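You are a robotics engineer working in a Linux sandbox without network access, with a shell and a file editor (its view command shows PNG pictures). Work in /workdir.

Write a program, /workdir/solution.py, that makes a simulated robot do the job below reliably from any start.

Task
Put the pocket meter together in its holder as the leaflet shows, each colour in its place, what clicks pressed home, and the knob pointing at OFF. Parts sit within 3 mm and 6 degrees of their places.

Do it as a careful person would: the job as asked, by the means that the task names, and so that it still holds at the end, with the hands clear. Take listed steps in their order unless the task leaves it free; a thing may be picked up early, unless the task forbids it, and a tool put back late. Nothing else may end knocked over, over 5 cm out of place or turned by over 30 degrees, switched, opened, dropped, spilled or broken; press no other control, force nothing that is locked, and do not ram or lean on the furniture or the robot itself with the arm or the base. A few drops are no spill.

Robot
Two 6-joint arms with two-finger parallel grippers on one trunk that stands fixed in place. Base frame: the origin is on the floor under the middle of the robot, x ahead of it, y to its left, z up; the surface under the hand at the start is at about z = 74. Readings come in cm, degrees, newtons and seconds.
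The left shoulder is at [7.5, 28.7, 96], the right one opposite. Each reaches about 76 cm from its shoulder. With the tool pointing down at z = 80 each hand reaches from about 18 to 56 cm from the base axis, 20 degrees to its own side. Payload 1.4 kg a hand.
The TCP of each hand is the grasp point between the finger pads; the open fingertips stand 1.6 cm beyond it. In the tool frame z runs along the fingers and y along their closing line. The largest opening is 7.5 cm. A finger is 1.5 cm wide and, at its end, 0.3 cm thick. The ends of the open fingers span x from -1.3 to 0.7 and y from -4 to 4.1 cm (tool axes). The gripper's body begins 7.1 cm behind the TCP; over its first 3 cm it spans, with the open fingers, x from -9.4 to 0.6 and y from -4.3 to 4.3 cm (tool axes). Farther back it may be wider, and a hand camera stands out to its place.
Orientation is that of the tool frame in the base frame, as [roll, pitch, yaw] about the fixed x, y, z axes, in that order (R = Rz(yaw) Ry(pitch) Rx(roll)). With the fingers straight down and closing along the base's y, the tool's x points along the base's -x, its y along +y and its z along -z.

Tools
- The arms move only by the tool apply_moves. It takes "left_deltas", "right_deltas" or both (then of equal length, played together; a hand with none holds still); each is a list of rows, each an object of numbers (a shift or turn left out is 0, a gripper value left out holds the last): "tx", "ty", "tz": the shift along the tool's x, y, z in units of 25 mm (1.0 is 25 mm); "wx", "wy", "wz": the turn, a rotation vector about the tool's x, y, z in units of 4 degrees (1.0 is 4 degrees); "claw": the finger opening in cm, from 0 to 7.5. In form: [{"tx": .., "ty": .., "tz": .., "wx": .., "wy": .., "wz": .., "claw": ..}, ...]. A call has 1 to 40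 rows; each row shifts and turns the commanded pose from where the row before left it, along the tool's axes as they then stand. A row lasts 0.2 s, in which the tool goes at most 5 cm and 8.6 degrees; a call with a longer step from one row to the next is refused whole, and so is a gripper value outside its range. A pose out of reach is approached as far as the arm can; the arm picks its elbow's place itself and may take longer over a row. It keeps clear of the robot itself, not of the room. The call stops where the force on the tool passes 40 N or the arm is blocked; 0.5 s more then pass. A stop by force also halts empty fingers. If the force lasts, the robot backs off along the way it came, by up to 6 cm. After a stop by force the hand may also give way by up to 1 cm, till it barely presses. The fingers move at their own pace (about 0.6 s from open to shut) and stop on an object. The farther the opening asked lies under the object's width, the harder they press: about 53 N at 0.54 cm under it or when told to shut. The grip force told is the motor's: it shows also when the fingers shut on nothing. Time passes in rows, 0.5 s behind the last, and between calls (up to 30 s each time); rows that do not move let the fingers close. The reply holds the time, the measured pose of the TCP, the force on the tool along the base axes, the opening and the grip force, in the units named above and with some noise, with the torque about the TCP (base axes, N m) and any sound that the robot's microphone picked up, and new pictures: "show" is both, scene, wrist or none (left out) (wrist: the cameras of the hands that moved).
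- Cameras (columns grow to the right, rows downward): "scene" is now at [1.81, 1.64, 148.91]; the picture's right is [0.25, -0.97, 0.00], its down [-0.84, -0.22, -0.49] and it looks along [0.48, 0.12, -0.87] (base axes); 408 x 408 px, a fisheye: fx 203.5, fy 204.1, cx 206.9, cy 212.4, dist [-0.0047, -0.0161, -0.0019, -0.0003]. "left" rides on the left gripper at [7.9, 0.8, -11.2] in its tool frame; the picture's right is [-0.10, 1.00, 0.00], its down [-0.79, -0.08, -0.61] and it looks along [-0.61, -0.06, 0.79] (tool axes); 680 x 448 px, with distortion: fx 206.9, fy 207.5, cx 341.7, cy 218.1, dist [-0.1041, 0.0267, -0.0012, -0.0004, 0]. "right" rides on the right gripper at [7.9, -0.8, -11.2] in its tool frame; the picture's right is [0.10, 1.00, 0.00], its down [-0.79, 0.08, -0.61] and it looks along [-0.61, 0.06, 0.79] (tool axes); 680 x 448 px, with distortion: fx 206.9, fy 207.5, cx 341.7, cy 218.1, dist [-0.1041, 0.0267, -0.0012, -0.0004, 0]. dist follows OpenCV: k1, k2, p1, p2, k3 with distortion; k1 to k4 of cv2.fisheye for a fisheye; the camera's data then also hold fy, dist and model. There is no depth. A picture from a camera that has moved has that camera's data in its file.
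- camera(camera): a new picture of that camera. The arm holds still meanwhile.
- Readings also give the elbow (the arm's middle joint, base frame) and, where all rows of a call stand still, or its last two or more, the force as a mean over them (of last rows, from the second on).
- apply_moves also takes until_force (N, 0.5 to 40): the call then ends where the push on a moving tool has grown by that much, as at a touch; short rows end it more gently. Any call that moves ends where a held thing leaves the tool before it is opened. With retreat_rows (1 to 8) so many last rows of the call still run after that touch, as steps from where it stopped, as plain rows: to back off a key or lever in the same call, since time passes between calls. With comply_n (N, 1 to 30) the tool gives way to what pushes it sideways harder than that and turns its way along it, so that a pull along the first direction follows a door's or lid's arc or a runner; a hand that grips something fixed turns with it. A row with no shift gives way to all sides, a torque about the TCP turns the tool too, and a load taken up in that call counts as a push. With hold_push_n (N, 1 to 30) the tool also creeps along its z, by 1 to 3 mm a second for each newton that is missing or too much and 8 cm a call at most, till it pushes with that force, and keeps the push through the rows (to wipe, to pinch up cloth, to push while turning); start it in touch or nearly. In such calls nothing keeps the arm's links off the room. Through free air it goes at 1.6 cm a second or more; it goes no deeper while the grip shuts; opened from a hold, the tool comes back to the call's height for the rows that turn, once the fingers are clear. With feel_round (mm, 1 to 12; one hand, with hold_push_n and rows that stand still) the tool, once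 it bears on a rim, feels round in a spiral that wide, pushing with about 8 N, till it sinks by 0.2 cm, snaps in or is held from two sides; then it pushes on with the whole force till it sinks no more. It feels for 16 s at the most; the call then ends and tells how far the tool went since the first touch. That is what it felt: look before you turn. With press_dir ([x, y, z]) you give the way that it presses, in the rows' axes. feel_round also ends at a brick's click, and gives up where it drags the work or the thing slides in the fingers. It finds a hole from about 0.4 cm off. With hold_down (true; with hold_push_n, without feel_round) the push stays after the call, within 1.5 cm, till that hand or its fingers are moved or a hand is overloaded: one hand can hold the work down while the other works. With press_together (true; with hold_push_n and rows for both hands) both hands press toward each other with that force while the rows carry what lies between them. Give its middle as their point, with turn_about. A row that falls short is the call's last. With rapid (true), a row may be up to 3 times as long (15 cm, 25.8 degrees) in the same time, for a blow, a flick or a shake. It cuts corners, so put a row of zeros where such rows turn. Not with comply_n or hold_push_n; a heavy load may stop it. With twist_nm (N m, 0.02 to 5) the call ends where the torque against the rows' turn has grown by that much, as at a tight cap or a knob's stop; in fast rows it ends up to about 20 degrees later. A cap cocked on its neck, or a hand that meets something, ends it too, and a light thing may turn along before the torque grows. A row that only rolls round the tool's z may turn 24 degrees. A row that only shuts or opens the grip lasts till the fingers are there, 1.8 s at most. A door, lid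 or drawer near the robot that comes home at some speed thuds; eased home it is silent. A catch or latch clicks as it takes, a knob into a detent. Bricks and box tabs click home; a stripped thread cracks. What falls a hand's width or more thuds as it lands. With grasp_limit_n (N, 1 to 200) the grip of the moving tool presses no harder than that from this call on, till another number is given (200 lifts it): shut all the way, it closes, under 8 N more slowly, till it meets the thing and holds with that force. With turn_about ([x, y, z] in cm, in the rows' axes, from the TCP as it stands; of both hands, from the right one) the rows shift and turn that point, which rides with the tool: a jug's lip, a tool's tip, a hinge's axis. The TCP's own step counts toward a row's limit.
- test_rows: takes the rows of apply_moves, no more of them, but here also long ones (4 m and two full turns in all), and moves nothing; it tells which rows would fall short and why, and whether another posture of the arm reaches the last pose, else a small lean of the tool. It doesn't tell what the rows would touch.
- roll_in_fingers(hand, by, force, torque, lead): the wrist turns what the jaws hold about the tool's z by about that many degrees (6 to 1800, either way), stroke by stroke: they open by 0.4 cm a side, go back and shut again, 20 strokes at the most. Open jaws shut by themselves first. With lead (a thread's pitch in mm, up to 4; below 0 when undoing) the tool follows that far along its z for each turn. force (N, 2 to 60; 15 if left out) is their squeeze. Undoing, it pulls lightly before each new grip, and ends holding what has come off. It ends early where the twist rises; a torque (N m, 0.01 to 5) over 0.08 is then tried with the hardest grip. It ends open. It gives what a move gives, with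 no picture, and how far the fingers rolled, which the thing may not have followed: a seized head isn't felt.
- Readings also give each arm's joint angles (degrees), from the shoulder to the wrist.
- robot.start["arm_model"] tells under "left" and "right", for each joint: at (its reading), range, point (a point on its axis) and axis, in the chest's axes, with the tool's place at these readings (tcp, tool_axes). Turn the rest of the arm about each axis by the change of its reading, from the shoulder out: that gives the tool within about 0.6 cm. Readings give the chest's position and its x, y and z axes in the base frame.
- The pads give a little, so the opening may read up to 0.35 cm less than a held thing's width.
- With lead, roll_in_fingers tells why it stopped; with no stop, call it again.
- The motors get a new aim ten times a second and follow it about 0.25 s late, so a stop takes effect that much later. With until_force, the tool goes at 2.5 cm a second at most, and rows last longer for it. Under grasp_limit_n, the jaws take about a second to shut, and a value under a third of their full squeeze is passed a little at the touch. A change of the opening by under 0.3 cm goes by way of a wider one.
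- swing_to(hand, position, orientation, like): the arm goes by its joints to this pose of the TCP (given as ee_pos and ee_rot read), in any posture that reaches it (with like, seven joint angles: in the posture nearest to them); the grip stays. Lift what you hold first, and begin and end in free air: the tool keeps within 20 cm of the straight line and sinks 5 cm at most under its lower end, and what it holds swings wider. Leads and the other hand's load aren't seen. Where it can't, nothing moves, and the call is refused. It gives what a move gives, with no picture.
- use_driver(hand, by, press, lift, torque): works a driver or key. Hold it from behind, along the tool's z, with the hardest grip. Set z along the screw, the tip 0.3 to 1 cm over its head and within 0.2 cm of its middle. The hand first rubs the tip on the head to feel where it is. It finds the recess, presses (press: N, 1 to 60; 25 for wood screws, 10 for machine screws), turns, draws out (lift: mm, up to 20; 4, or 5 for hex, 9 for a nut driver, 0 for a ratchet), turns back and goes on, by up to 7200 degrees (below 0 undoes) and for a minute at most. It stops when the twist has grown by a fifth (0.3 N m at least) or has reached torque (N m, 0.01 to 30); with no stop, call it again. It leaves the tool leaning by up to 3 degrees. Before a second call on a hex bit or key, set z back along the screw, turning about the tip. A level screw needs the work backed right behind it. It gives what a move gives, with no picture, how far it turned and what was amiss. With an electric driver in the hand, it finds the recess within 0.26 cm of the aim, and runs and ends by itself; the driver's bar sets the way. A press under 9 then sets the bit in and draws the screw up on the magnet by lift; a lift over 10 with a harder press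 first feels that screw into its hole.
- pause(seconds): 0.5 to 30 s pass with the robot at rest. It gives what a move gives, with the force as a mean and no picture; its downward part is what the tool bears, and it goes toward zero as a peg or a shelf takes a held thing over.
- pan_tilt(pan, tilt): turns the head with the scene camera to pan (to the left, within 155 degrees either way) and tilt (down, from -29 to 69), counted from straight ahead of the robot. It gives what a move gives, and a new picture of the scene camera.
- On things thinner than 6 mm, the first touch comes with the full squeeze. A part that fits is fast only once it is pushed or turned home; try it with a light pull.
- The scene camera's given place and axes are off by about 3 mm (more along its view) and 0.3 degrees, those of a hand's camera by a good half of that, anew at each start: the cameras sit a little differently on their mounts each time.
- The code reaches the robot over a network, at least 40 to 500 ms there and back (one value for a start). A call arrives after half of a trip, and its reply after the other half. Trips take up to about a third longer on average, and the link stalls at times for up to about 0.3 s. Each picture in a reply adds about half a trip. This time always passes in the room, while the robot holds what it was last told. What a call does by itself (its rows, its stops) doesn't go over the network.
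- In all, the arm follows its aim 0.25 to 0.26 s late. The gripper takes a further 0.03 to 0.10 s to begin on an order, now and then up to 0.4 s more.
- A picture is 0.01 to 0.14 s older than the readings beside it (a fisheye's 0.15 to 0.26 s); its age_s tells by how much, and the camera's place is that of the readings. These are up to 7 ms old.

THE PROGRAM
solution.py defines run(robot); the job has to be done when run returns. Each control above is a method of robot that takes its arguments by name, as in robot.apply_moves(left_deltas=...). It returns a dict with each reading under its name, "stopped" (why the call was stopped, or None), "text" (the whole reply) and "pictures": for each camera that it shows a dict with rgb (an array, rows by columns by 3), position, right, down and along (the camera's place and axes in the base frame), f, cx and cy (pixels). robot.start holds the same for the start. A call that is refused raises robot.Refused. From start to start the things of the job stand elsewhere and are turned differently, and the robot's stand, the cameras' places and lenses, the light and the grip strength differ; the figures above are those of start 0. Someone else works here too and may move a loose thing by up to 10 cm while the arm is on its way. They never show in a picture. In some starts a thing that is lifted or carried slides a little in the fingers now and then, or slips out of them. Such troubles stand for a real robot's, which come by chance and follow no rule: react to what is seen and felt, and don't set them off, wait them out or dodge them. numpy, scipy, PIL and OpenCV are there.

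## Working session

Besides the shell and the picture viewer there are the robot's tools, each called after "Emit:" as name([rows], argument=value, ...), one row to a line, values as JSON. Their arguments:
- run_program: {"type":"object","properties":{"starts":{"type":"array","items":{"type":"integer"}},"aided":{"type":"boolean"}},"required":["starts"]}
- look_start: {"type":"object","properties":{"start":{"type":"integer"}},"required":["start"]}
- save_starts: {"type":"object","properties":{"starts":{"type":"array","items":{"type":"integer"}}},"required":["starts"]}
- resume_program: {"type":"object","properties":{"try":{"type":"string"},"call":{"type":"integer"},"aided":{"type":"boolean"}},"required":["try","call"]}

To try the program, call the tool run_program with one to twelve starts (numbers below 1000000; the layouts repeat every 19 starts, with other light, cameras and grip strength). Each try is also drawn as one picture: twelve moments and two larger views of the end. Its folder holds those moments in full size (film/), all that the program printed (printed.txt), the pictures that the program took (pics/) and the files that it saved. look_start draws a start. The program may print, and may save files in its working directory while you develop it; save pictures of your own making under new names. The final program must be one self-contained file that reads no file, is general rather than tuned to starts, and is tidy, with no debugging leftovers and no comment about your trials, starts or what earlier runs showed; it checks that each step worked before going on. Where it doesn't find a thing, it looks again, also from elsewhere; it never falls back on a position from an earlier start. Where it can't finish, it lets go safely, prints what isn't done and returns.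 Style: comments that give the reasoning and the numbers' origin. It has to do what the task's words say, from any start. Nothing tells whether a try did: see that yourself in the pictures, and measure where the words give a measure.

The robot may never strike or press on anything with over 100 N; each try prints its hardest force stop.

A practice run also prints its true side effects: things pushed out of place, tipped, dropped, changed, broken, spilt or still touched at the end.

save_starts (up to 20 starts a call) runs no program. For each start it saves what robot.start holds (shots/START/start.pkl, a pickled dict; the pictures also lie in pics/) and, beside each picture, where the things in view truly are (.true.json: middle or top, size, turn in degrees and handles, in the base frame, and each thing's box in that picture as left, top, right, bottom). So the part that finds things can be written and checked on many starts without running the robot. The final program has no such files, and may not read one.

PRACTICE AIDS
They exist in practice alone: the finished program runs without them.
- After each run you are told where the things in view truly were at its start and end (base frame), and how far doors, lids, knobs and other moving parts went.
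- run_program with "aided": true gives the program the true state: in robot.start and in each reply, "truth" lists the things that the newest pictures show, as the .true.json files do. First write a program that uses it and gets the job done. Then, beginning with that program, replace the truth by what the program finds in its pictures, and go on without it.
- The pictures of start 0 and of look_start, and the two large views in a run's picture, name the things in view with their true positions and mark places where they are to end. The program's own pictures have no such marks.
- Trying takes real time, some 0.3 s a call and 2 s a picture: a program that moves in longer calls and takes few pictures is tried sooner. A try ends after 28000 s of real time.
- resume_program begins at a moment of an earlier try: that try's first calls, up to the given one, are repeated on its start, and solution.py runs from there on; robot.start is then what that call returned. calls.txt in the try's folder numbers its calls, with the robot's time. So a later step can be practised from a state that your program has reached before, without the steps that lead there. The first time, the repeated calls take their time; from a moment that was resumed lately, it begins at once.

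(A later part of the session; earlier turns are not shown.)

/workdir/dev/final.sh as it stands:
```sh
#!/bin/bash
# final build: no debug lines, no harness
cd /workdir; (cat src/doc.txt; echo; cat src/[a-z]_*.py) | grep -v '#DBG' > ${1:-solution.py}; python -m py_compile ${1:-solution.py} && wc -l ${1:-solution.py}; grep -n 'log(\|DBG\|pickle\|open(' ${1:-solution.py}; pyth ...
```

View /workdir/runs/040_start289/pics/284_left.png

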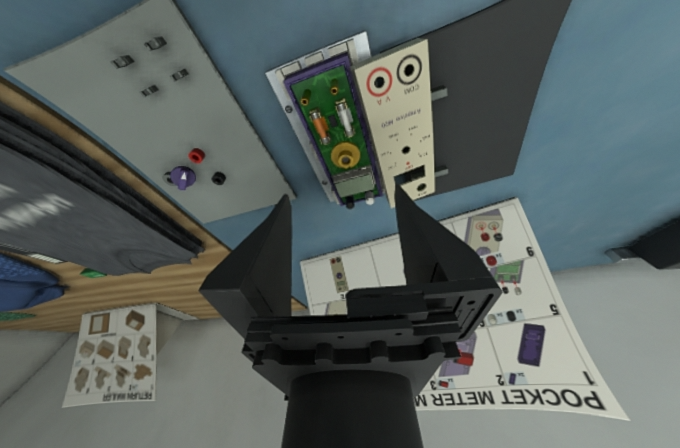

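View /workdir/runs/040_start289/film.png

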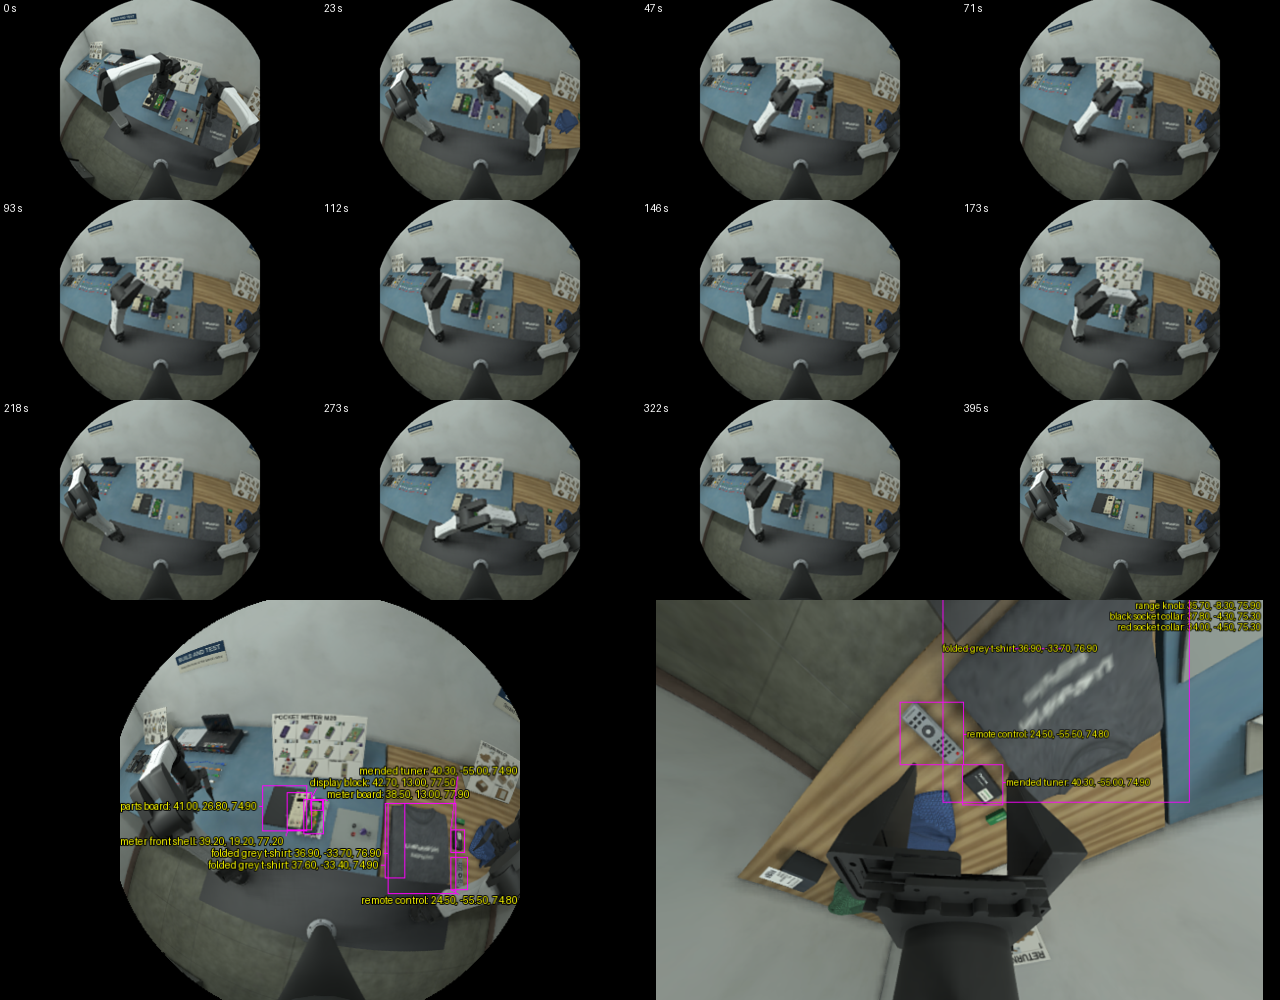

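```bash
cd /workdir && cat src/c_models.py src/b_solids.py
```

```text
# ---------------------------------------------------------------- the things
# Sizes are those of the kit, measured in close pictures. Each thing's frame lies in the middle of
# its underside, with its axes as in the finished meter: x to the display's end, y to the left.

TABLE = 74.0
BLUE, GREY, SLATE, STEEL = (100, 124, 138), (144, 146, 142), (105, 110, 104), (165, 167, 170)
PURPLE, CREAM, GREEN, PALE_GREEN = (76, 63, 110), (200, 195, 177), (50, 118, 52), (140, 155, 131)
BLACK, WHITE, RED, ORANGE = (48, 49, 49), (222, 220, 216), (175, 50, 44), (213, 138, 58)
YELLOW, GOLD, BRASS, PAPER = (202, 160, 52), (170, 160, 85), (160, 145, 100), (250, 250, 240)
DULL_WHITE = (170, 170, 158)
SIDES = (-1, 1)
RING = (2.0, -5.55)
FILM = 0.004        # the thickness given to print and paint


def ring(x, y, outer, inner, z, colour, ground):
    return [disc(x, y, outer, z, z + FILM, colour), disc(x, y, inner, z, z + 1.5 * FILM, ground)]


def bore(x, y, diameter, z, colour):
    """A hole, as the dark spot that it makes in the face at z."""
    return disc(x, y, diameter, z, z + 2 * FILM, 0.4 * np.array(colour))


def fence(x0, x1, half, thick, z0, z1, colour):
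    """Four walls, given by their outer faces."""
    return [box(x0, x1, s * half, s * (half - thick), z0, z1, colour) for s in SIDES] \
        + [box(x, x + s * thick, -half, half, z0, z1, colour) for x, s in ((x0, 1), (x1, -1))]


def bevelled(x0, x1, y0, y1, z0, z1, bevel, colour):
    corners = [(x, y, z) for x in ((x0, 1), (x1, -1)) for y in ((y0, 1), (y1, -1)) for z in ((z0, 1), (z1, -1))]
    return Solid([[v + s * bevel * (k != free) for k, (v, s) in enumerate(corner)]
                  for corner in corners for free in range(3)], colour)


def holder_shape():
    """The holder with the back shell in it; its frame lies on the table."""
    plate, floor = 0.5, 0.81
    solids = [slab(0, 0, 18.12, 9.92, 0, plate, STEEL), slab(0, 0, 16.3, 5.9, plate, floor, PURPLE)]
    solids += fence(-8.2, 8.2, 3.0, 0.3, plate, 2.8, PURPLE)
    solids += fence(-7.9, 7.9, 2.7, 0.18, floor, 3.05, PURPLE)
    for s in SIDES:
        solids += [box(x0, x1, s * 3.05, s * 3.74, plate, 1.49, CREAM)
                   for x0, x1 in ((-8.95, -6.24), (-1.2, 1.2), (6.24, 8.95))]
        solids += [box(s * 8.25, s * 8.95, y0, y1, plate, 1.49, CREAM)
                   for y0, y1 in ((-3.05, -1.44), (-0.8, 0.8), (1.44, 3.05))]
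        solids += [box(x - 0.51, x + 0.51, s * 1.81, s * 2.6, floor, 2.62, PURPLE) for x in (-7.2, 1.4, 7.2)]
        solids += [box(x - 0.1, x + 0.1, s * 1.41, s * 2.6, floor, 1.49, PURPLE) for x in (-4.52, -1.48)]
        solids += [part for t in SIDES for part in ring(t * 5.24, s * 4.4, 0.77, 0.46, plate, BLACK, STEEL)]
        solids += [slab(-3.0 + s * 0.62, -2.04, 0.55, 0.45, floor, floor + FILM, CREAM)]
    solids += [slab(-3.0, 0.26, 2.32, 4.02, floor, floor + FILM, CREAM),
               slab(-3.0, 0.26, 2.32 - 0.25, 4.02 - 0.25, floor, floor + 2 * FILM, PURPLE)]
    return Shape(solids)


def board_shape():
    top = 0.16
    solids = [slab(0, 0, 15.33, 4.95, 0, top, GREEN),
              slab(-3.4, 0, 1.16, 0.63, top, 0.34, BLACK),
              round_(0.6, 0, [(0.68, top), (0.68, 1.0), (0.56, 1.11)], SLATE)]
    solids += fence(2.76, 5.63, 2.45, 0.17, top, 0.51, WHITE)
    for k, (outer, inner) in enumerate(((3.03, 2.74), (2.4, 2.13), (1.81, 1.48))):
        solids += ring(0.6, 0, outer, inner, top + k * FILM, GOLD, GREEN)
    for s, colour in ((1, WHITE), (-1, ORANGE)):
        solids += [slab(6.6, s * 1.3, 0.94, 0.94, top, 0.91, BLACK),
                   disc(6.6, s * 1.3, 0.37, 0.91, 1.51, SLATE),
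                   slab(-3.39, s * 1.3, 1.42, 1.23, top, top + FILM, colour),
                   disc(-6.58, s * 1.31, 0.56, top, 2.6, YELLOW), bore(-6.58, s * 1.31, 0.31, 2.6, BLACK)]
        for t in SIDES:
            x = -3.39 + t * 1.29
            solids += [slab(x, s * 1.3, 0.6, 0.71, top, 0.56, BRASS),
                       slab(-3.39 + t * 1.74, s * 1.3, 0.1, 0.59, top, 0.98, BRASS)]
            solids += [slab(x, s * 1.3 + u * 0.44, 0.6, 0.12, top, 1.12, BRASS) for u in SIDES]
    return Shape(solids)


def front_shape():
    top = 1.8
    solids = [slab(0, 0, 16.4, 6.0, 0, top, CREAM), bore(0.58, 0, 0.85, top, BLACK),
              box(3.35, 5.0, -1.85, 1.85, top, top + FILM, BLACK, False),
              disc(2.29, 0, 0.3, top, top + FILM, RED)]
    for s, colour in ((1, BLACK), (-1, RED)):
        solids += ring(-6.6, s * 1.3, 2.17, 1.72, top, colour, CREAM)
        solids += [bore(-6.6, s * 1.3, 0.85, top, BLACK), bore(6.58, s * 1.3, 1.19, top, BLACK)]
    return Shape(solids)


def mat_shape():
    """The grey parts board, with the fuses' cradles and the ring that the knob stands in."""
    top = 0.8
    solids = [bevelled(-11.5, 11.5, -9.2, 9.2, -0.2, top, 0.13, GREY)]
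    for x, y in itertools.product((-9.4, -7.0), (2.0, 6.0)):
        solids += [slab(x, y, 0.48, 1.16, top, top + 0.76, BLACK)]
        solids += [slab(x, y + s * 0.47, 0.44, 0.22, top, top + 1.17, BLACK, False) for s in SIDES]
    solids += [Solid([apply(flat(*RING, 0, a + b), (r, 0, z)) for b in (0, 30) for r in (0.52, 1.0) for z in (top, top + 0.76)],
                     BLACK) for a in range(0, 360, 30)]
    return Shape(solids)


def tray_shape():
    """The black parts board; the circuit board lies on two rails."""
    return Shape([bevelled(-10, 10, -7.6, 7.6, -0.2, 0.8, 0.13, BLACK)]
                 + [slab(s * 4.0, -4.5, 0.8, 4.0, 0.8, 1.8, BLACK, False) for s in SIDES])


def fuse_shape(colour):
    lying = pose((0, 0, 0.31), (0, 90, 0))
    return Shape([disc(0, 0, 0.6, -1.0, 1.0, colour, frame=lying)]
                 + [disc(0, 0, 0.6, s * 1.0, s * 1.6, STEEL, frame=lying) for s in SIDES])


def battery_shape():
    """Its terminals point to -y."""
    return Shape([bevelled(-1.31, 1.31, -1.14, 2.45, 0, 1.68, 0.13, RED),
                  bevelled(-1.31, 1.31, -2.03, -1.14, 0, 1.68, 0.13, BLACK)]
                 + [disc(s * 0.6, 0, 0.58, 2.0, 2.45, STEEL, frame=pose((0, 0, 0.85), (90, 0, 0))) for s in SIDES])


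def button_shape(colour):
    return Shape([round_(0, 0, [(1.08, 0), (1.08, 1.21), (0.81, 1.38)], colour)])


def collar_shape(colour):
    return Shape([disc(0, 0, 1.56, 0, 0.98, colour), bore(0, 0, 0.97, 0.98, colour)])


def knob_shape():
    """The arrow points along x."""
    top = 2.18
    return Shape([round_(0, 0, [(0.55, 0), (0.75, 0.12), (0.75, 0.68)], PURPLE), disc(0, 0, 2.88, 0.68, 1.08, PURPLE),
                  bevelled(-1.4, 1.4, -0.45, 0.45, 0.9, top, 0.17, PURPLE),
                  Solid([(x, y, z) for x, y in ((1.31, 0), (0.29, 0.29), (0.29, -0.29)) for z in (top, top + FILM)], WHITE)])


# A shut finger's sections at tip, knee and root, in the tool's frame: z, x from, x to, y from, y to.
FINGER = np.array([(1.5, -0.62, 0.59, 0.0, 0.27), (-1.14, -2.9, 0.57, 0.06, 0.75), (-5.99, -5.49, 0.53, 0.37, 2.81)])


def finger_shape(side):
    return Shape([Solid([(x, side * y, z) for z, x0, x1, y0, y1 in pair for x in (x0, x1) for y in (y0, y1)], BLACK)
                  for pair in (FINGER[:2], FINGER[1:])])


SHAPES = {
    1: finger_shape(1), -1: finger_shape(-1),
    'palm': Shape([box(-9.4, 0.9, -6.5, 6.5, -12.0, -6.0, BLACK, False)]),
    'table': Shape([box(-24, 40, -29.5, 80, -3, 0, BLUE, False)]),
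    'leaflet': Shape([Solid([(x, s * 21.2, z) for x, z in ((-8.3, 0), (8.3, 0), (0, 26.6)) for s in SIDES], PAPER)]),
    'holder': holder_shape(), 'mat': mat_shape(), 'tray': tray_shape(),
    'battery': battery_shape(), 'board': board_shape(), 'front shell': front_shape(), 'knob': knob_shape(),
    'white fuse': fuse_shape(WHITE), 'orange fuse': fuse_shape(ORANGE),
    'white button': button_shape(WHITE), 'black button': button_shape(BLACK),
    'black collar': collar_shape(BLACK), 'red collar': collar_shape(RED),
    'rotor': Shape([disc(0, 0, 3.17, 0, 0.36, YELLOW), disc(0, 0, 1.55, 0.36, 1.32, YELLOW), bore(0, 0, 0.97, 1.32, YELLOW)]),
    'display': Shape([slab(0, 0, 2.4, 4.4, 0, 1.16, DULL_WHITE), slab(0, 0, 2.26, 4.3, 1.16, 1.39, PALE_GREEN)]),
}
FURNITURE = ('holder', 'mat', 'tray')
ON_TRAY = ('board', 'front shell')
# Big things come first, so that a small one is not seen in a piece of a big one of its colour.
ON_MAT = ('battery', 'rotor', 'knob', 'display', 'orange fuse', 'white fuse', 'black collar', 'red collar',
          'black button', 'white button')
ROUND = ('rotor', 'black collar', 'red collar', 'black button', 'white button')
FUSES = ('orange fuse', 'white fuse')
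TWO_WAY = ('display',) + FUSES      # the same after half a turn


# ---------------------------------------------------------------- shapes made of convex solids

class Solid:
    """The convex hull of some points, with a colour. A solid that is not `traced` only hides and
    backs other things; its own edges are not used for measuring."""

    def __init__(self, points, colour, traced=True):
        self.points = np.asarray(points, float)
        self.colour = np.asarray(colour, float)
        hull = ConvexHull(self.points)
        self.planes = hull.equations[np.unique(hull.equations.round(5) + 0.0, axis=0, return_index=True)[1]]
        self.middle = (self.points.min(0) + self.points.max(0)) / 2
        self.radius = np.linalg.norm(self.points - self.middle, axis=1).max()
        normals = hull.equations[:, :3]
        self.edges = [np.r_[self.points[face[k - 1]], self.points[face[k - 2]], normals[i], normals[j]]
                      for i, face in enumerate(hull.simplices) for k, j in enumerate(hull.neighbors[i])
                      if traced and j > i and normals[i] @ normals[j] < 0.9995]


def box(x0, x1, y0, y1, z0, z1, colour, traced=True):
    return Solid([(x, y, z) for x in (x0, x1) for y in (y0, y1) for z in (z0, z1)], colour, traced)


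def slab(x, y, long, wide, z0, z1, colour, traced=True):
    return box(x - long / 2, x + long / 2, y - wide / 2, y + wide / 2, z0, z1, colour, traced)


def round_(x, y, profile, colour, traced=True, frame=np.eye(4)):
    """A solid of revolution about z from (diameter, height) pairs; 24 sides are round to 0.4 %."""
    a = np.radians(np.arange(0, 360, 15))
    rings = [np.c_[x + 0.503 * d * np.cos(a), y + 0.503 * d * np.sin(a), np.full(24, z)] for d, z in profile]
    return Solid(apply(frame, np.vstack(rings)), colour, traced)


def disc(x, y, diameter, z0, z1, colour, traced=True, frame=np.eye(4)):
    return round_(x, y, [(diameter, z0), (diameter, z1)], colour, traced, frame)


class Shape:
    def __init__(self, solids):
        self.solids = solids
        self.edges = np.array([e for s in solids for e in s.edges]).reshape(-1, 4, 3)
        self.owner = np.array([i for i, s in enumerate(solids) for _ in s.edges], int)  #DBG
        self.points = np.vstack([s.points for s in solids])
        self.size = np.ptp(self.points, axis=0)
        self.middle = self.points.min(0) + self.size / 2
        self.radius = np.linalg.norm(self.points - self.middle, axis=1).max()
        self.middles = np.array([s.middle for s in solids])
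        self.radii = np.array([s.radius for s in solids])
        self.hull = Solid(self.points, (0, 0, 0), False).planes


def cast(bodies, eye, rays, shade=None):
    """Follows unit rays from the eye into (shape, pose) bodies: distance, colour and body hit.
    shade tells for points on the first body what share of the light they get at most."""
    depth = np.full(len(rays), np.inf)
    colour = np.full((len(rays), 3), np.nan)
    which = np.full(len(rays), -1)
    for index, (shape, T) in enumerate(bodies):
        origin, local = apply(inv(T), eye), rays @ T[:3, :3]
        towards = shape.middles - origin
        reach = (towards ** 2).sum(1) - shape.radii ** 2
        near = towards @ local.T > np.where(reach > 0, np.sqrt(np.abs(reach)), -np.inf)[:, None]
        for solid, mask in zip(shape.solids, near):
            ids = np.flatnonzero(mask)
            if not len(ids):
                continue
            slope = solid.planes[:, :3] @ local[ids].T + 1e-12
            t = -(solid.planes[:, :3] @ origin + solid.planes[:, 3])[:, None] / slope
            entries = np.where(slope < 0, t, -np.inf)
            entry = entries.max(0)
            hit = (entry > 0) & (entry < np.where(slope > 0, t, np.inf).min(0)) & (entry < depth[ids])
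            ids = ids[hit]
            up = solid.planes[entries[:, hit].argmax(0), :3] @ T[2, :3]
            # The light comes from above: upright faces show at about 0.6 of a level one's value.
            light = 0.6 + 0.4 * np.maximum(up, -0.3)
            if shade and index == 0:
                light = np.minimum(light, shade(eye + rays[ids] * entry[hit, None]))
            colour[ids] = solid.colour * light[:, None]
            depth[ids], which[ids] = entry[hit], index
    return depth, colour, which
```

```bash
cd /workdir && cp -r src old/src040 && bash dev/final.sh
```

```text
1935 solution.py
```

Emit:
run_program(starts=[311,317])

```text
start 311: the program ran to its end; ended at 600 s after 338 calls; force stops 0; side effects: none; picture: runs/041_start311/film.png
truly, at the start (base frame, cm): meter board middle [47.5, 15.8, 77.1], turned -80.0 degrees; display block middle [50.7, -14.9, 75.5], turned -21.0 degrees; switch rotor middle [38.2, -12.4, 75.5], turned 29.0 degrees; block battery middle [49.5, -7.2, 75.6], turned -87.0 degrees; white fuse middle [33.3, -10.8, 75.9], turned -87.0 degrees; orange fuse middle [33.1, -6.8, 75.9], turned -87.0 degrees; white button middle [39.7, -20.2, 75.5], turned 15.0 degrees; black button middle [32.2, -18.9, 75.5], turned -72.0 degrees; meter front shell middle [45.9, 24.4, 75.7], turned -80.0 degrees; range knob middle [43.8, -17.8, 76.0], turned -87.0 degrees; black socket collar middle [37.8, -6.9, 75.3], turned 2.0 degrees; red socket collar middle [44.7, -14.0, 75.3], turned -120.0 degrees; parts board middle [41.6, -12.4, 75.0], turned -87.0 degrees; meter back shell middle [48.5, 3.0, 75.8], turned -90.0 degrees; parts board middle [46.7, 20.2, 74.9], turned -80.0 degrees; folded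 grey t-shirt middle [46.9, -43.7, 76.9], turned -89.0 degrees
truly, at the end (base frame, cm): meter board middle [48.5, 3.0, 77.9], turned -90.0 degrees; display block middle [52.7, 3.0, 77.5], turned -90.0 degrees; white button middle [55.1, 4.3, 78.3], turned 30.0 degrees; black button middle [55.1, 1.7, 78.3], turned -42.0 degrees; meter front shell middle [48.5, 3.0, 77.7], turned -90.0 degrees; range knob middle [49.1, 3.0, 79.0], turned -90.0 degrees; black socket collar middle [41.9, 4.3, 79.1], turned 16.0 degrees; red socket collar middle [41.9, 1.7, 79.1], turned -88.0 degrees; folded grey t-shirt middle [46.9, -43.7, 76.9], turned -89.0 degrees; remote control middle [34.5, -65.5, 74.8], turned -88.0 degrees; folded grey t-shirt middle [47.6, -43.4, 74.9], turned -91.0 degrees; mended tuner middle [50.3, -65.0, 74.9], turned -2.0 degrees; parts board middle [46.7, 20.2, 74.9], turned -80.0 degrees
The meter is together, with the knob at OFF.

start 317: the program ran to its end; ended at 512 s after 329 calls; force stops 0; side effects: none; picture: runs/041_start317/film.png
truly, at the start (base frame, cm): meter board middle [42.8, 22.5, 77.1], turned -118.0 degrees; display block middle [58.8, -8.8, 75.5], turned -138.0 degrees; switch rotor middle [45.9, 1.1, 75.5], turned -32.0 degrees; block battery middle [57.5, -2.6, 75.6], turned -100.0 degrees; white fuse middle [41.0, -4.7, 75.9], turned -89.0 degrees; orange fuse middle [40.9, -0.7, 75.9], turned -89.0 degrees; white button middle [40.9, -10.3, 75.5], turned 140.0 degrees; black button middle [45.3, -5.1, 75.5], turned 59.0 degrees; meter front shell middle [47.0, 30.1, 75.7], turned -118.0 degrees; range knob middle [52.6, -2.2, 75.9], turned 1.0 degrees; black socket collar middle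 [53.0, -6.1, 75.3], turned 138.0 degrees; red socket collar middle [44.8, -9.6, 75.3], turned 95.0 degrees; meter back shell middle [48.5, 8.0, 75.8], turned -90.0 degrees; parts board middle [49.2, -6.5, 75.0], turned -89.0 degrees; parts board middle [45.0, 26.4, 74.9], turned -118.0 degrees; folded grey t-shirt middle [46.9, -38.7, 76.9], turned -89.0 degrees
truly, at the end (base frame, cm): meter board middle [48.5, 8.0, 77.9], turned -90.0 degrees; display block middle [52.7, 8.0, 77.5], turned -90.0 degrees; white button middle [55.1, 9.3, 78.3], turned 171.0 degrees; black button middle [55.1, 6.7, 78.3], turned 57.0 degrees; meter front shell middle [48.5, 8.0, 77.7], turned -90.0 degrees; range knob middle [49.1, 8.0, 79.0], turned -89.0 degrees; black socket collar middle [41.9, 9.3, 79.1], turned 153.0 degrees; red socket collar middle [41.9, 6.7, 79.1], turned 112.0 degrees; remote control middle [34.5, -60.5, 74.8], turned -88.0 degrees; folded grey t-shirt middle [46.9, -38.7, 76.9], turned -89.0 degrees; folded grey t-shirt middle [47.6, -38.4, 74.9], turned -91.0 degrees; mended tuner middle [50.3, -60.0, 74.9], turned -2.0 degrees; parts board middle [45.0, 26.4, 74.9], turned -118.0 degrees
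The meter is together, with the knob at OFF.
```

```bash
cd /workdir && cp solution.py old/final041.py && cat src/f_bench.py
```

```text
# ---------------------------------------------------------------- what lies where

LYING = (0.3, 0.3, 0.02, 0.3, 0.3, 10)                  # doubt about a new pose on a known support
LEANING = (0.3, 0.3, 0.1, 2.5, 2.5, 10)                 # and on an uneven one
CREEP = np.diag(np.square((0.01, 0.01, 0.001, 0.01, 0.01, 0.1)))       # added between two pictures
# Outside its ring the knob may tip any way from its stem onto its skirt, which is by 30 degrees.
# The battery may fall on its narrow side. For each: the turns to try, and the doubt about them.
TOPPLED = {'knob': ([flat(0, 0, 0, way) @ pose(turn=(0, 30, 0)) @ flat(0, 0, 0, yaw)
                     for way in range(0, 360, 30) for yaw in range(0, 360, 15)], (0.3, 0.3, 0.15, 8, 8, 10)),
           'battery': ([flat(0, 0, 0, yaw) @ pose(turn=(0, roll, 0)) for yaw in range(0, 360, 15) for roll in (0, 90)], LYING)}


class Failure(Exception):
    """A step can't be done."""


def upright_turns(name):
    period = 15 if name in ROUND else 180 if name in TWO_WAY else 360
    return [flat(0, 0, 0, yaw) for yaw in range(0, period, 15)]


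def heights(bodies, points, sense=1):
    """The top of the bodies over points, or (sense -1) their underside; infinite beside them."""
    eye = np.r_[points.mean(0)[:2], TABLE + sense * 3000]
    rays = np.c_[points[:, :2], np.full(len(points), TABLE)] - eye
    rays /= np.linalg.norm(rays, axis=1)[:, None]
    return eye[2] + rays[:, 2] * cast(bodies, eye, rays)[0]


def underside(shape, T):
    steps = np.arange(-shape.radius, shape.radius, max(0.15, shape.radius / 25))
    points = apply(T, shape.middle) + np.stack(np.meshgrid(steps, steps, [0]), -1).reshape(-1, 3)
    points[:, 2] = heights([(shape, T)], points, -1)
    return points[np.isfinite(points[:, 2])]


def lift_to_rest(shape, T, bodies):
    """By how much a shape must rise to rest on the bodies; it takes the lowest place within 2 mm."""
    steps = np.linspace(-0.2, 0.2, 5)
    points = underside(shape, T)[:, None] + [(x, y, 0) for x in steps for y in steps]
    tops = heights(bodies, points.reshape(-1, 3)).clip(TABLE).reshape(len(points), -1)
    return (tops - points[..., 2]).max(0).min()


def tip_to_rest(shape, T, bodies):
    """A pose tipped as weight tips the shape on the bodies: till it lies on that facet of their
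    convex hull which is under its middle."""
    points, middle = underside(shape, T), apply(T, shape.middle)
    points[:, 2] = heights(bodies, points).clip(TABLE) - points[:, 2]
    facets = ConvexHull(np.vstack([points, np.r_[middle[:2], points[:, 2].min() - 1]])).equations
    facets = facets[facets[:, 2] > 0.5]
    normal = facets[np.argmax((facets[:, :2] @ middle[:2] + facets[:, 3]) / facets[:, 2]), :3]
    return pose(middle, np.degrees(np.cross(normal, DOWN))) @ pose(-middle) @ T


class Bench:
    """The things on the table. Its frame is the base frame as the scene camera places the holder."""

    def __init__(self):
        self.things = {'table': Thing('table', flat(40, 0, TABLE))}

    def __getitem__(self, name):
        return self.things[name]

    def but(self, *names):
        return [thing for name, thing in self.things.items() if name not in names and not thing.missed]

    def find_furniture(self, view, name, centre, reach):
        """Holder, parts boards and leaflet stand on the table and roughly face the robot."""
        shape, others = SHAPES[name], self.but(name)
        turns = [flat(0, 0, 0, yaw) for yaw in range(-30, 31, 6)]
        for merit, T in hunt(view, bodies_of(others), shape, turns, np.r_[centre[:2], TABLE + shape.middle[2]], reach)[:1]:
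            thing = Thing(name, T, (1, 1, 1e-3, 1e-3, 1e-3, 5))
            adjust(view, [thing], others, rounds=((4, 3), (2, 2)))
            log('furniture', name, merit, thing.score, thing.T[:3, 3], yaw_of(thing.T))  #DBG
            if thing.score > 0.4:
                # The scene camera is good to some 3 mm and a degree between neighbouring things.
                thing.spread = np.diag(np.square((0.3, 0.3, 1e-3, 1e-3, 1e-3, 1.5)))
                self.things[name] = thing

    def furnish(self, view):
        """Enters the furniture that a picture of the scene camera shows; tells whether that is all."""
        view.balance(bodies_of(self.but()), np.array([40, 20, TABLE]))
        if 'holder' not in self.things:
            self.find_furniture(view, 'holder', np.array([45, 8]), 22)
        if 'holder' in self.things:
            holder = self['holder']
            holder.spread, self['table'].T = 1e-6 * np.eye(6), holder.T
            # The parts boards lie to the holder's right and left, and the leaflet stands behind it.
            for name, side, reach in (('mat', (-3, -17, 0), 12), ('tray', (-3, 17, 0), 12), ('leaflet', (29, 4, 0), 20)):
                if name not in self.things:
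                    self.find_furniture(view, name, apply(holder.T, side), reach)
        return all(name in self.things for name in FURNITURE + ('leaflet',))

    def trust(self, name):
        return self[name].trust if name in self.things and not self[name].missed else 0.0

    def seated(self, name):
        return name in self.things and self[name].seated

    def clearance(self, points):
        """How far some points keep from the table's level and from all things, at least."""
        return min(points[:, 2].min() - TABLE,
                   *[(apply(inv(thing.T), points) @ thing.shape.hull[:, :3].T + thing.shape.hull[:, 3]).max(1).min()
                     for thing in self.things.values()])

    def loose(self):
        return [thing for thing in self.but() if thing.name in ON_MAT + ON_TRAY and not thing.seated]

    def set_down(self, view, name, T, tipping=False):
        """Moves a pose along the line of sight until the part rests on what stands fast."""
        shape = SHAPES[name]
        fast = bodies_of(self.but(name, *[thing.name for thing in self.loose()]))
        T = tip_to_rest(shape, T, fast) if tipping else T
        for _ in range(3):
            sight = apply(T, shape.middle) - view.T[:3, 3]
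            T = pose(sight * lift_to_rest(shape, T, fast) / sight[2]) @ T
        return T

    def recall(self, view, name):
        """Whether a part that was given up for lost shows at its last place after all."""
        if name not in self.things:
            return False
        thing = Thing(name, self[name].T, (0.2, 0.2, 0.05, 1, 1, 5))
        adjust(view, [thing], self.but(name), rounds=((5, 3), (2, 2)))
        log('recall', name, thing.score, thing.points, gap(thing.T, self[name].T))  #DBG
        if thing.proof() > 0.6:
            thing.trust, self.things[name] = 1.0, thing
        return thing.proof() > 0.6

    def find(self, view, name, centre, reach):
        """Searches a picture for a part within reach of a point on the table, and enters it."""
        shape, others = SHAPES[name], self.but(name)
        loose = bodies_of([thing for thing in self.loose() if thing.name != name])
        home = self['tray' if name in ON_TRAY else 'mat']
        found = []
        for merit, T in hunt(view, bodies_of(others), shape, upright_turns(name), np.r_[centre[:2], home.T[2, 3] + 0.8 + shape.middle[2]], reach):
            # Off its own parts board a find has to be twice as clear.
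            at_home = (np.abs(apply(inv(home.T), T[:3, 3])) < home.shape.size / 2)[:2].all()
            found.append((merit if at_home else merit / 2, T))
        tried = []
        for merit, T in sorted(found, key=lambda entry: -entry[0])[:20]:
            if len(tried) == 5 or merit < 0.55 * max([m for m, _ in tried], default=0):
                break
            T = self.set_down(view, name, T)
            sight = apply(T, shape.middle) - view.T[:3, 3]
            if cast(loose, view.T[:3, 3], sight[None] / norm(sight))[2][0] < 0 \
                    and all(norm(gap(T, t.T)[:2]) > 0.6 or abs(gap(T, t.T)[5]) > 25 for _, t in tried):
                tried.append((merit, Thing(name, T, LYING)))
                # Half a step between two turns puts the ends of a long part some 10 px off.
                adjust(view, [tried[-1][1]], others, rounds=((12, 8),) * (name in ON_TRAY) + ((4, 3), (2, 2)))
        if not tried:
            log('find', name, 'nothing')  #DBG
            return False
        merit, best = max(tried, key=lambda entry: entry[1].proof() + entry[0])
        # Only now that its turn is known does a fuse drop into the slots of its cradles.
        best = Thing(name, self.set_down(view, name, best.T), LYING)
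        adjust(view, [best], others, rounds=((3, 2),))
        best = self.settle(view, best)
        log('find', name, 'merit', merit, 'score', best.score, best.points, best.T[:3, 3], yaw_of(best.T), tilt_of(best.T), np.round([(m, t.score) for m, t in tried], 2).tolist())  #DBG
        best.trust = best.proof() + merit
        if best.proof() < 0.5 or best.trust < max(0.8, self.trust(name)):
            return False
        self.things[name] = best
        return True

    def settle(self, view, best):
        """Tries whether a part leans on something, or lies the other way round."""
        name, others, thing = best.name, self.but(best.name), best
        if name in TOPPLED and best.points > 60 and best.score < 0.65:
            best = thing = self.toppled(view, best)
        if name not in FUSES and best.points > 60 and (best.score < 0.7 or tilt_of(best.T) > 3):
            for reaches in ((6, 4), (4, 3), (3, 2)):
                thing = Thing(name, self.set_down(view, name, thing.T, tipping=True), LEANING)
                adjust(view, [thing], others, rounds=(reaches,))
            log('  tipped', name, best.score, thing.score, tilt_of(thing.T), rotvec(thing.T @ flat(0, 0, 0, -yaw_of(thing.T))), apply(thing.T, thing.shape.middle))  #DBG
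            if thing.score > best.score + (0.1 if tilt_of(best.T) < 3 else -0.1):
                best = thing
        if name not in ROUND + TWO_WAY:
            flipped = best.T @ flat(*2 * best.shape.middle[:2], 0, 180)
            around = apply(best.T, best.shape.points)
            if misfit(view, bodies_of(others) + [(best.shape, flipped)], around) < misfit(view, bodies_of(others + [best]), around):
                best = Thing(name, flipped, LYING if tilt_of(flipped) < 3 else LEANING)
                adjust(view, [best], others, rounds=((4, 3), (2, 2)))
        return best

    def toppled(self, view, best):
        """Tries the other ways in which a part can come to rest."""
        name, others, tried = best.name, self.but(best.name), []
        turns, sigma = TOPPLED[name]
        for _, T in hunt(view, bodies_of(others), best.shape, turns, apply(best.T, best.shape.middle), 0.8):
            if len(tried) < 10 and all(norm(gap(T, thing.T)[3:]) > 20 for thing in tried):
                tried.append(Thing(name, self.set_down(view, name, T), sigma))
                adjust(view, tried[-1:], others, rounds=((6, 4), (4, 3), (2, 2)))
        log('  toppled', name, best.score, [(round(t.score, 2), round(tilt_of(t.T))) for t in tried])  #DBG
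        return max([thing for thing in tried if thing.score > best.score + 0.1], key=lambda thing: thing.score, default=best)

    def align(self, view):
        """Coarse: moves the view so that the furniture appears where it stands."""
        best, start = (-1, view.T), view.T
        for name in sorted(FURNITURE, key=lambda name: norm(self[name].T[:3, 3] - start[:3, 3]))[:2]:
            view.T, thing = start, self[name]
            for _, T in hunt(view, bodies_of([self['table']]), thing.shape, [flat(0, 0, 0, yaw_of(thing.T) + a) for a in range(-12, 13, 4)],
                             apply(thing.T, thing.shape.middle), 7)[:1]:
                view.T = thing.T @ inv(T) @ start
                copies = [Thing(name, self[name].T, (0.2, 0.2, 1e-3, 1e-3, 1e-3, 1)) for name in FURNITURE]
                adjust(view, copies, self.but(*FURNITURE), (view.T, np.diag(np.square((2, 2, 2, 4, 4, 4)))), ((12, 8), (5, 3)))
                best = max(best, (mean_score(copies), view.T), key=lambda entry: entry[0])
        view.T = best[1]

    def look(self, arm, push=0):
        """Takes a picture with a hand's camera and corrects the arm and the things in view. A push
        bends the arm by about 0.25 mm a newton, which it must not learn."""
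        view = arm.picture()
        view.T, spread = camera = raised(view.T, 0.025 * push), view.spread + bool(push) * np.diag(np.square(2 * REST))
        view.balance(bodies_of(self.but()), apply(arm.place(), (0, 0, 4)) * (1, 1, 0) + (0, 0, TABLE))
        near = [thing for thing in self.but('table', 'leaflet')
                if norm(thing.T[:3, 3] - view.T[:3, 3]) < 24 + 2 * thing.shape.radius]
        # How far the picture may lie from what is expected, in pixels at 20 cm.
        doubt = view.focal[0] * np.sqrt(np.trace(spread[:3, :3]) / 400 + np.radians(1) ** 2 * np.trace(spread[3:, 3:]))
        fits = []
        for coarse in (doubt > 10, doubt <= 10):
            view.T, copies = camera[0], [copy.copy(thing) for thing in near]
            for thing in copies:
                thing.spread = thing.spread + CREEP * (thing.name != 'holder')
            if coarse:
                self.align(view)
            adjust(view, copies, self.but(*[thing.name for thing in near]), camera,
                   ((9, 6), (4, 3), (2, 2)) if doubt > 3 else ((5, 3), (2, 2)))
            fits.append((mean_score([thing for thing in copies if thing.name in FURNITURE or thing.seated]), view.T, view.spread, copies))
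            log('look', arm.side, 'doubt', doubt, 'score', fits[-1][0], 'off', gap(view.T @ inv(arm.mount), camera[0] @ inv(arm.mount)), {t.name: (round(t.score, 2), t.points) for t in copies if t.score < 0.55 and t.points > 9})  #DBG
            if fits[-1][0] > 0.62:      # a right fit shows three quarters of the edges or so
                break
        score, view.T, view.spread, copies = max(fits, key=lambda fit: fit[0])
        if score < 0.4:
            return None
        self.things.update({thing.name: thing for thing in copies})
        if not push:
            arm.learn(view)
        for thing in copies:
            if thing.name in ('mat', 'tray') and thing.points > 80 and thing.score < 0.55:
                self.review_support(view, thing)
        self.review(view, [thing for thing in copies if thing.name not in FURNITURE], arm.place()[:3, 3])
        if self.trust('battery') and not self.seated('battery') and self['battery'].score > 0.6:
            self.read_label(view, self['battery'])
        return view

    def read_label(self, view, battery):
        """Only its label tells the battery's top from its back, and it clicks home with the label up.
        Over the print, green's share of red varies by 0.4 or more; over the back by under 0.2."""
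        eye, middle = view.T[:3, 3], battery.shape.middle
        sight = apply(inv(battery.T), eye) - middle
        points = apply(battery.T, [(x, y, 2 * middle[2] * (sight[2] > 0))
                                   for x in np.linspace(-0.9, 0.9, 12) for y in np.linspace(-0.7, 2.0, 16)])
        pixels = view.project(points)
        depth = cast(bodies_of(self.but('battery')) + view.riding(), eye, view.rays(pixels))[0]
        shown = view.shows(pixels) & (depth > np.linalg.norm(points - eye, axis=1))
        if shown.mean() > 0.7 and 1.8 * view.focal[0] * abs(sight[2]) / norm(sight) ** 2 > 6:      # pixels across the print
            red, green, _ = view.sample(view.rgb, pixels[None])[0, shown].T
            if (np.ptp(np.percentile(green / (red + 1), (10, 90))) > 0.3) != (sight[2] > 0):
                log('LABEL flips', tilt_of(battery.T))  #DBG
                battery.T = battery.T @ pose(middle, (0, 180, 0)) @ pose(-middle)

    def review_support(self, view, old):
        """A parts board's edge is easily taken for a neighbour's that runs along a centimetre away."""
        fits = [Thing(old.name, old.T @ pose((x, y, 0)), (0.4, 0.4, 1e-3, 1e-3, 1e-3, 2))
                for x, y in ((0, 0), (0.8, 0), (-0.8, 0), (0, 0.8), (0, -0.8))]
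        for thing in fits:
            adjust(view, [thing], self.but(old.name), rounds=((6, 4), (2, 2)))
        best = max(fits, key=lambda thing: thing.score)
        log('support', old.name, old.score, old.points, best.score, best.points, gap(best.T, old.T)[[0, 1, 5]], 'MOVED' * (best.score > max(0.6, old.score + 0.15)))  #DBG
        if best.score > max(0.6, old.score + 0.15):
            old.T, old.spread = best.T, best.spread + 100 * CREEP

    def review(self, view, things, tcp):
        """Looks for parts that are not where they were: first nudged, then moved by up to 11 cm.
        Under the fingers' shade white looks like grey, so there a part stays unless it shows elsewhere."""
        for old in things:
            if old.score > 0.5 or old.points < max(25, 15 * old.shape.radius):       # a sliver tells nothing
                continue
            if old.seated:
                thing = Thing(old.name, old.T, (0.1, 0.1, 0.2, 2, 2, 2))
                adjust(view, [thing], self.but(old.name), rounds=((9, 6),) * (old.name == 'board') + ((5, 3), (2, 2)))
                log('review seated', old.name, old.score, thing.score, gap(thing.T, old.T))  #DBG
                # With its many edges the board can't match by chance, and in the hand's shade it shows under half of them.
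                if thing.score > max(0.35 if old.name == 'board' else 0.5, old.score + 0.15):
                    old.T, old.spread = thing.T, thing.spread
                continue
            thing = Thing(old.name, old.T, LYING if tilt_of(old.T) < 3 else LEANING)
            adjust(view, [thing], self.but(old.name), rounds=((7, 4), (3, 2)))
            thing = self.settle(view, thing)
            log('review', old.name, old.score, thing.score, gap(thing.T, old.T))  #DBG
            if thing.score > max(0.55, old.score + 0.1):
                thing.trust, self.things[old.name] = old.trust, thing
            elif old.score < 0.33:
                old.missed = True
                self.find(view, old.name, old.T[:3, 3], 11)
                old.missed = norm(apply(old.T, old.shape.middle) - tcp) > 4

    def fit_near_hand(self, view, name, T, sigma):
        """Measures a part that may lie in the hand's shadow, which takes about half of the light."""
        fits = [Thing(name, T, sigma), Thing(name, T, sigma)]
        for thing, view.shade in zip(fits, (lambda points: 0.45, None)):
            adjust(view, [thing], self.but(name), rounds=((5, 3), (2, 2)))
        return fits[0] if fits[0].score > fits[1].score + 0.1 else fits[1]

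    def fit_load(self, view, arm, sigma):
        """Measures the held part against the camera, with a doubt `sigma` along level axes: x along
        the pads, y across them and z upright. Gives it as a thing in the tool's frame."""
        tool, riders = view.T @ inv(arm.mount), view.riders
        thing = Thing(arm.held.name, tool @ arm.grip)
        level = np.c_[np.cross(tool[:3, 1], DOWN), tool[:3, 1], DOWN]
        axes = block_diag(level, level)
        thing.spread = axes @ np.diag(np.square(sigma)) @ axes.T
        view.riders = riders[:3]
        # The fingers leave a quarter to a half of the light between them; 3 cm away all is back.
        darkest = min(0.2 + 0.07 * arm.width, 0.45)
        view.shade = lambda points: np.interp(apply(inv(tool), points)[:, 0], (0, 1, 3), (darkest, 0.58, 1))
        adjust(view, [thing], self.but(), rounds=((6, 4), (3, 2), (2,)) if max(sigma) > 3 else ((3, 2), (2,)))
        view.riders, view.shade, thing.T = riders, None, inv(tool) @ thing.T
        return thing


def mean_score(things):
    return sum(thing.score * thing.points for thing in things) / max(sum(thing.points for thing in things), 30)
```

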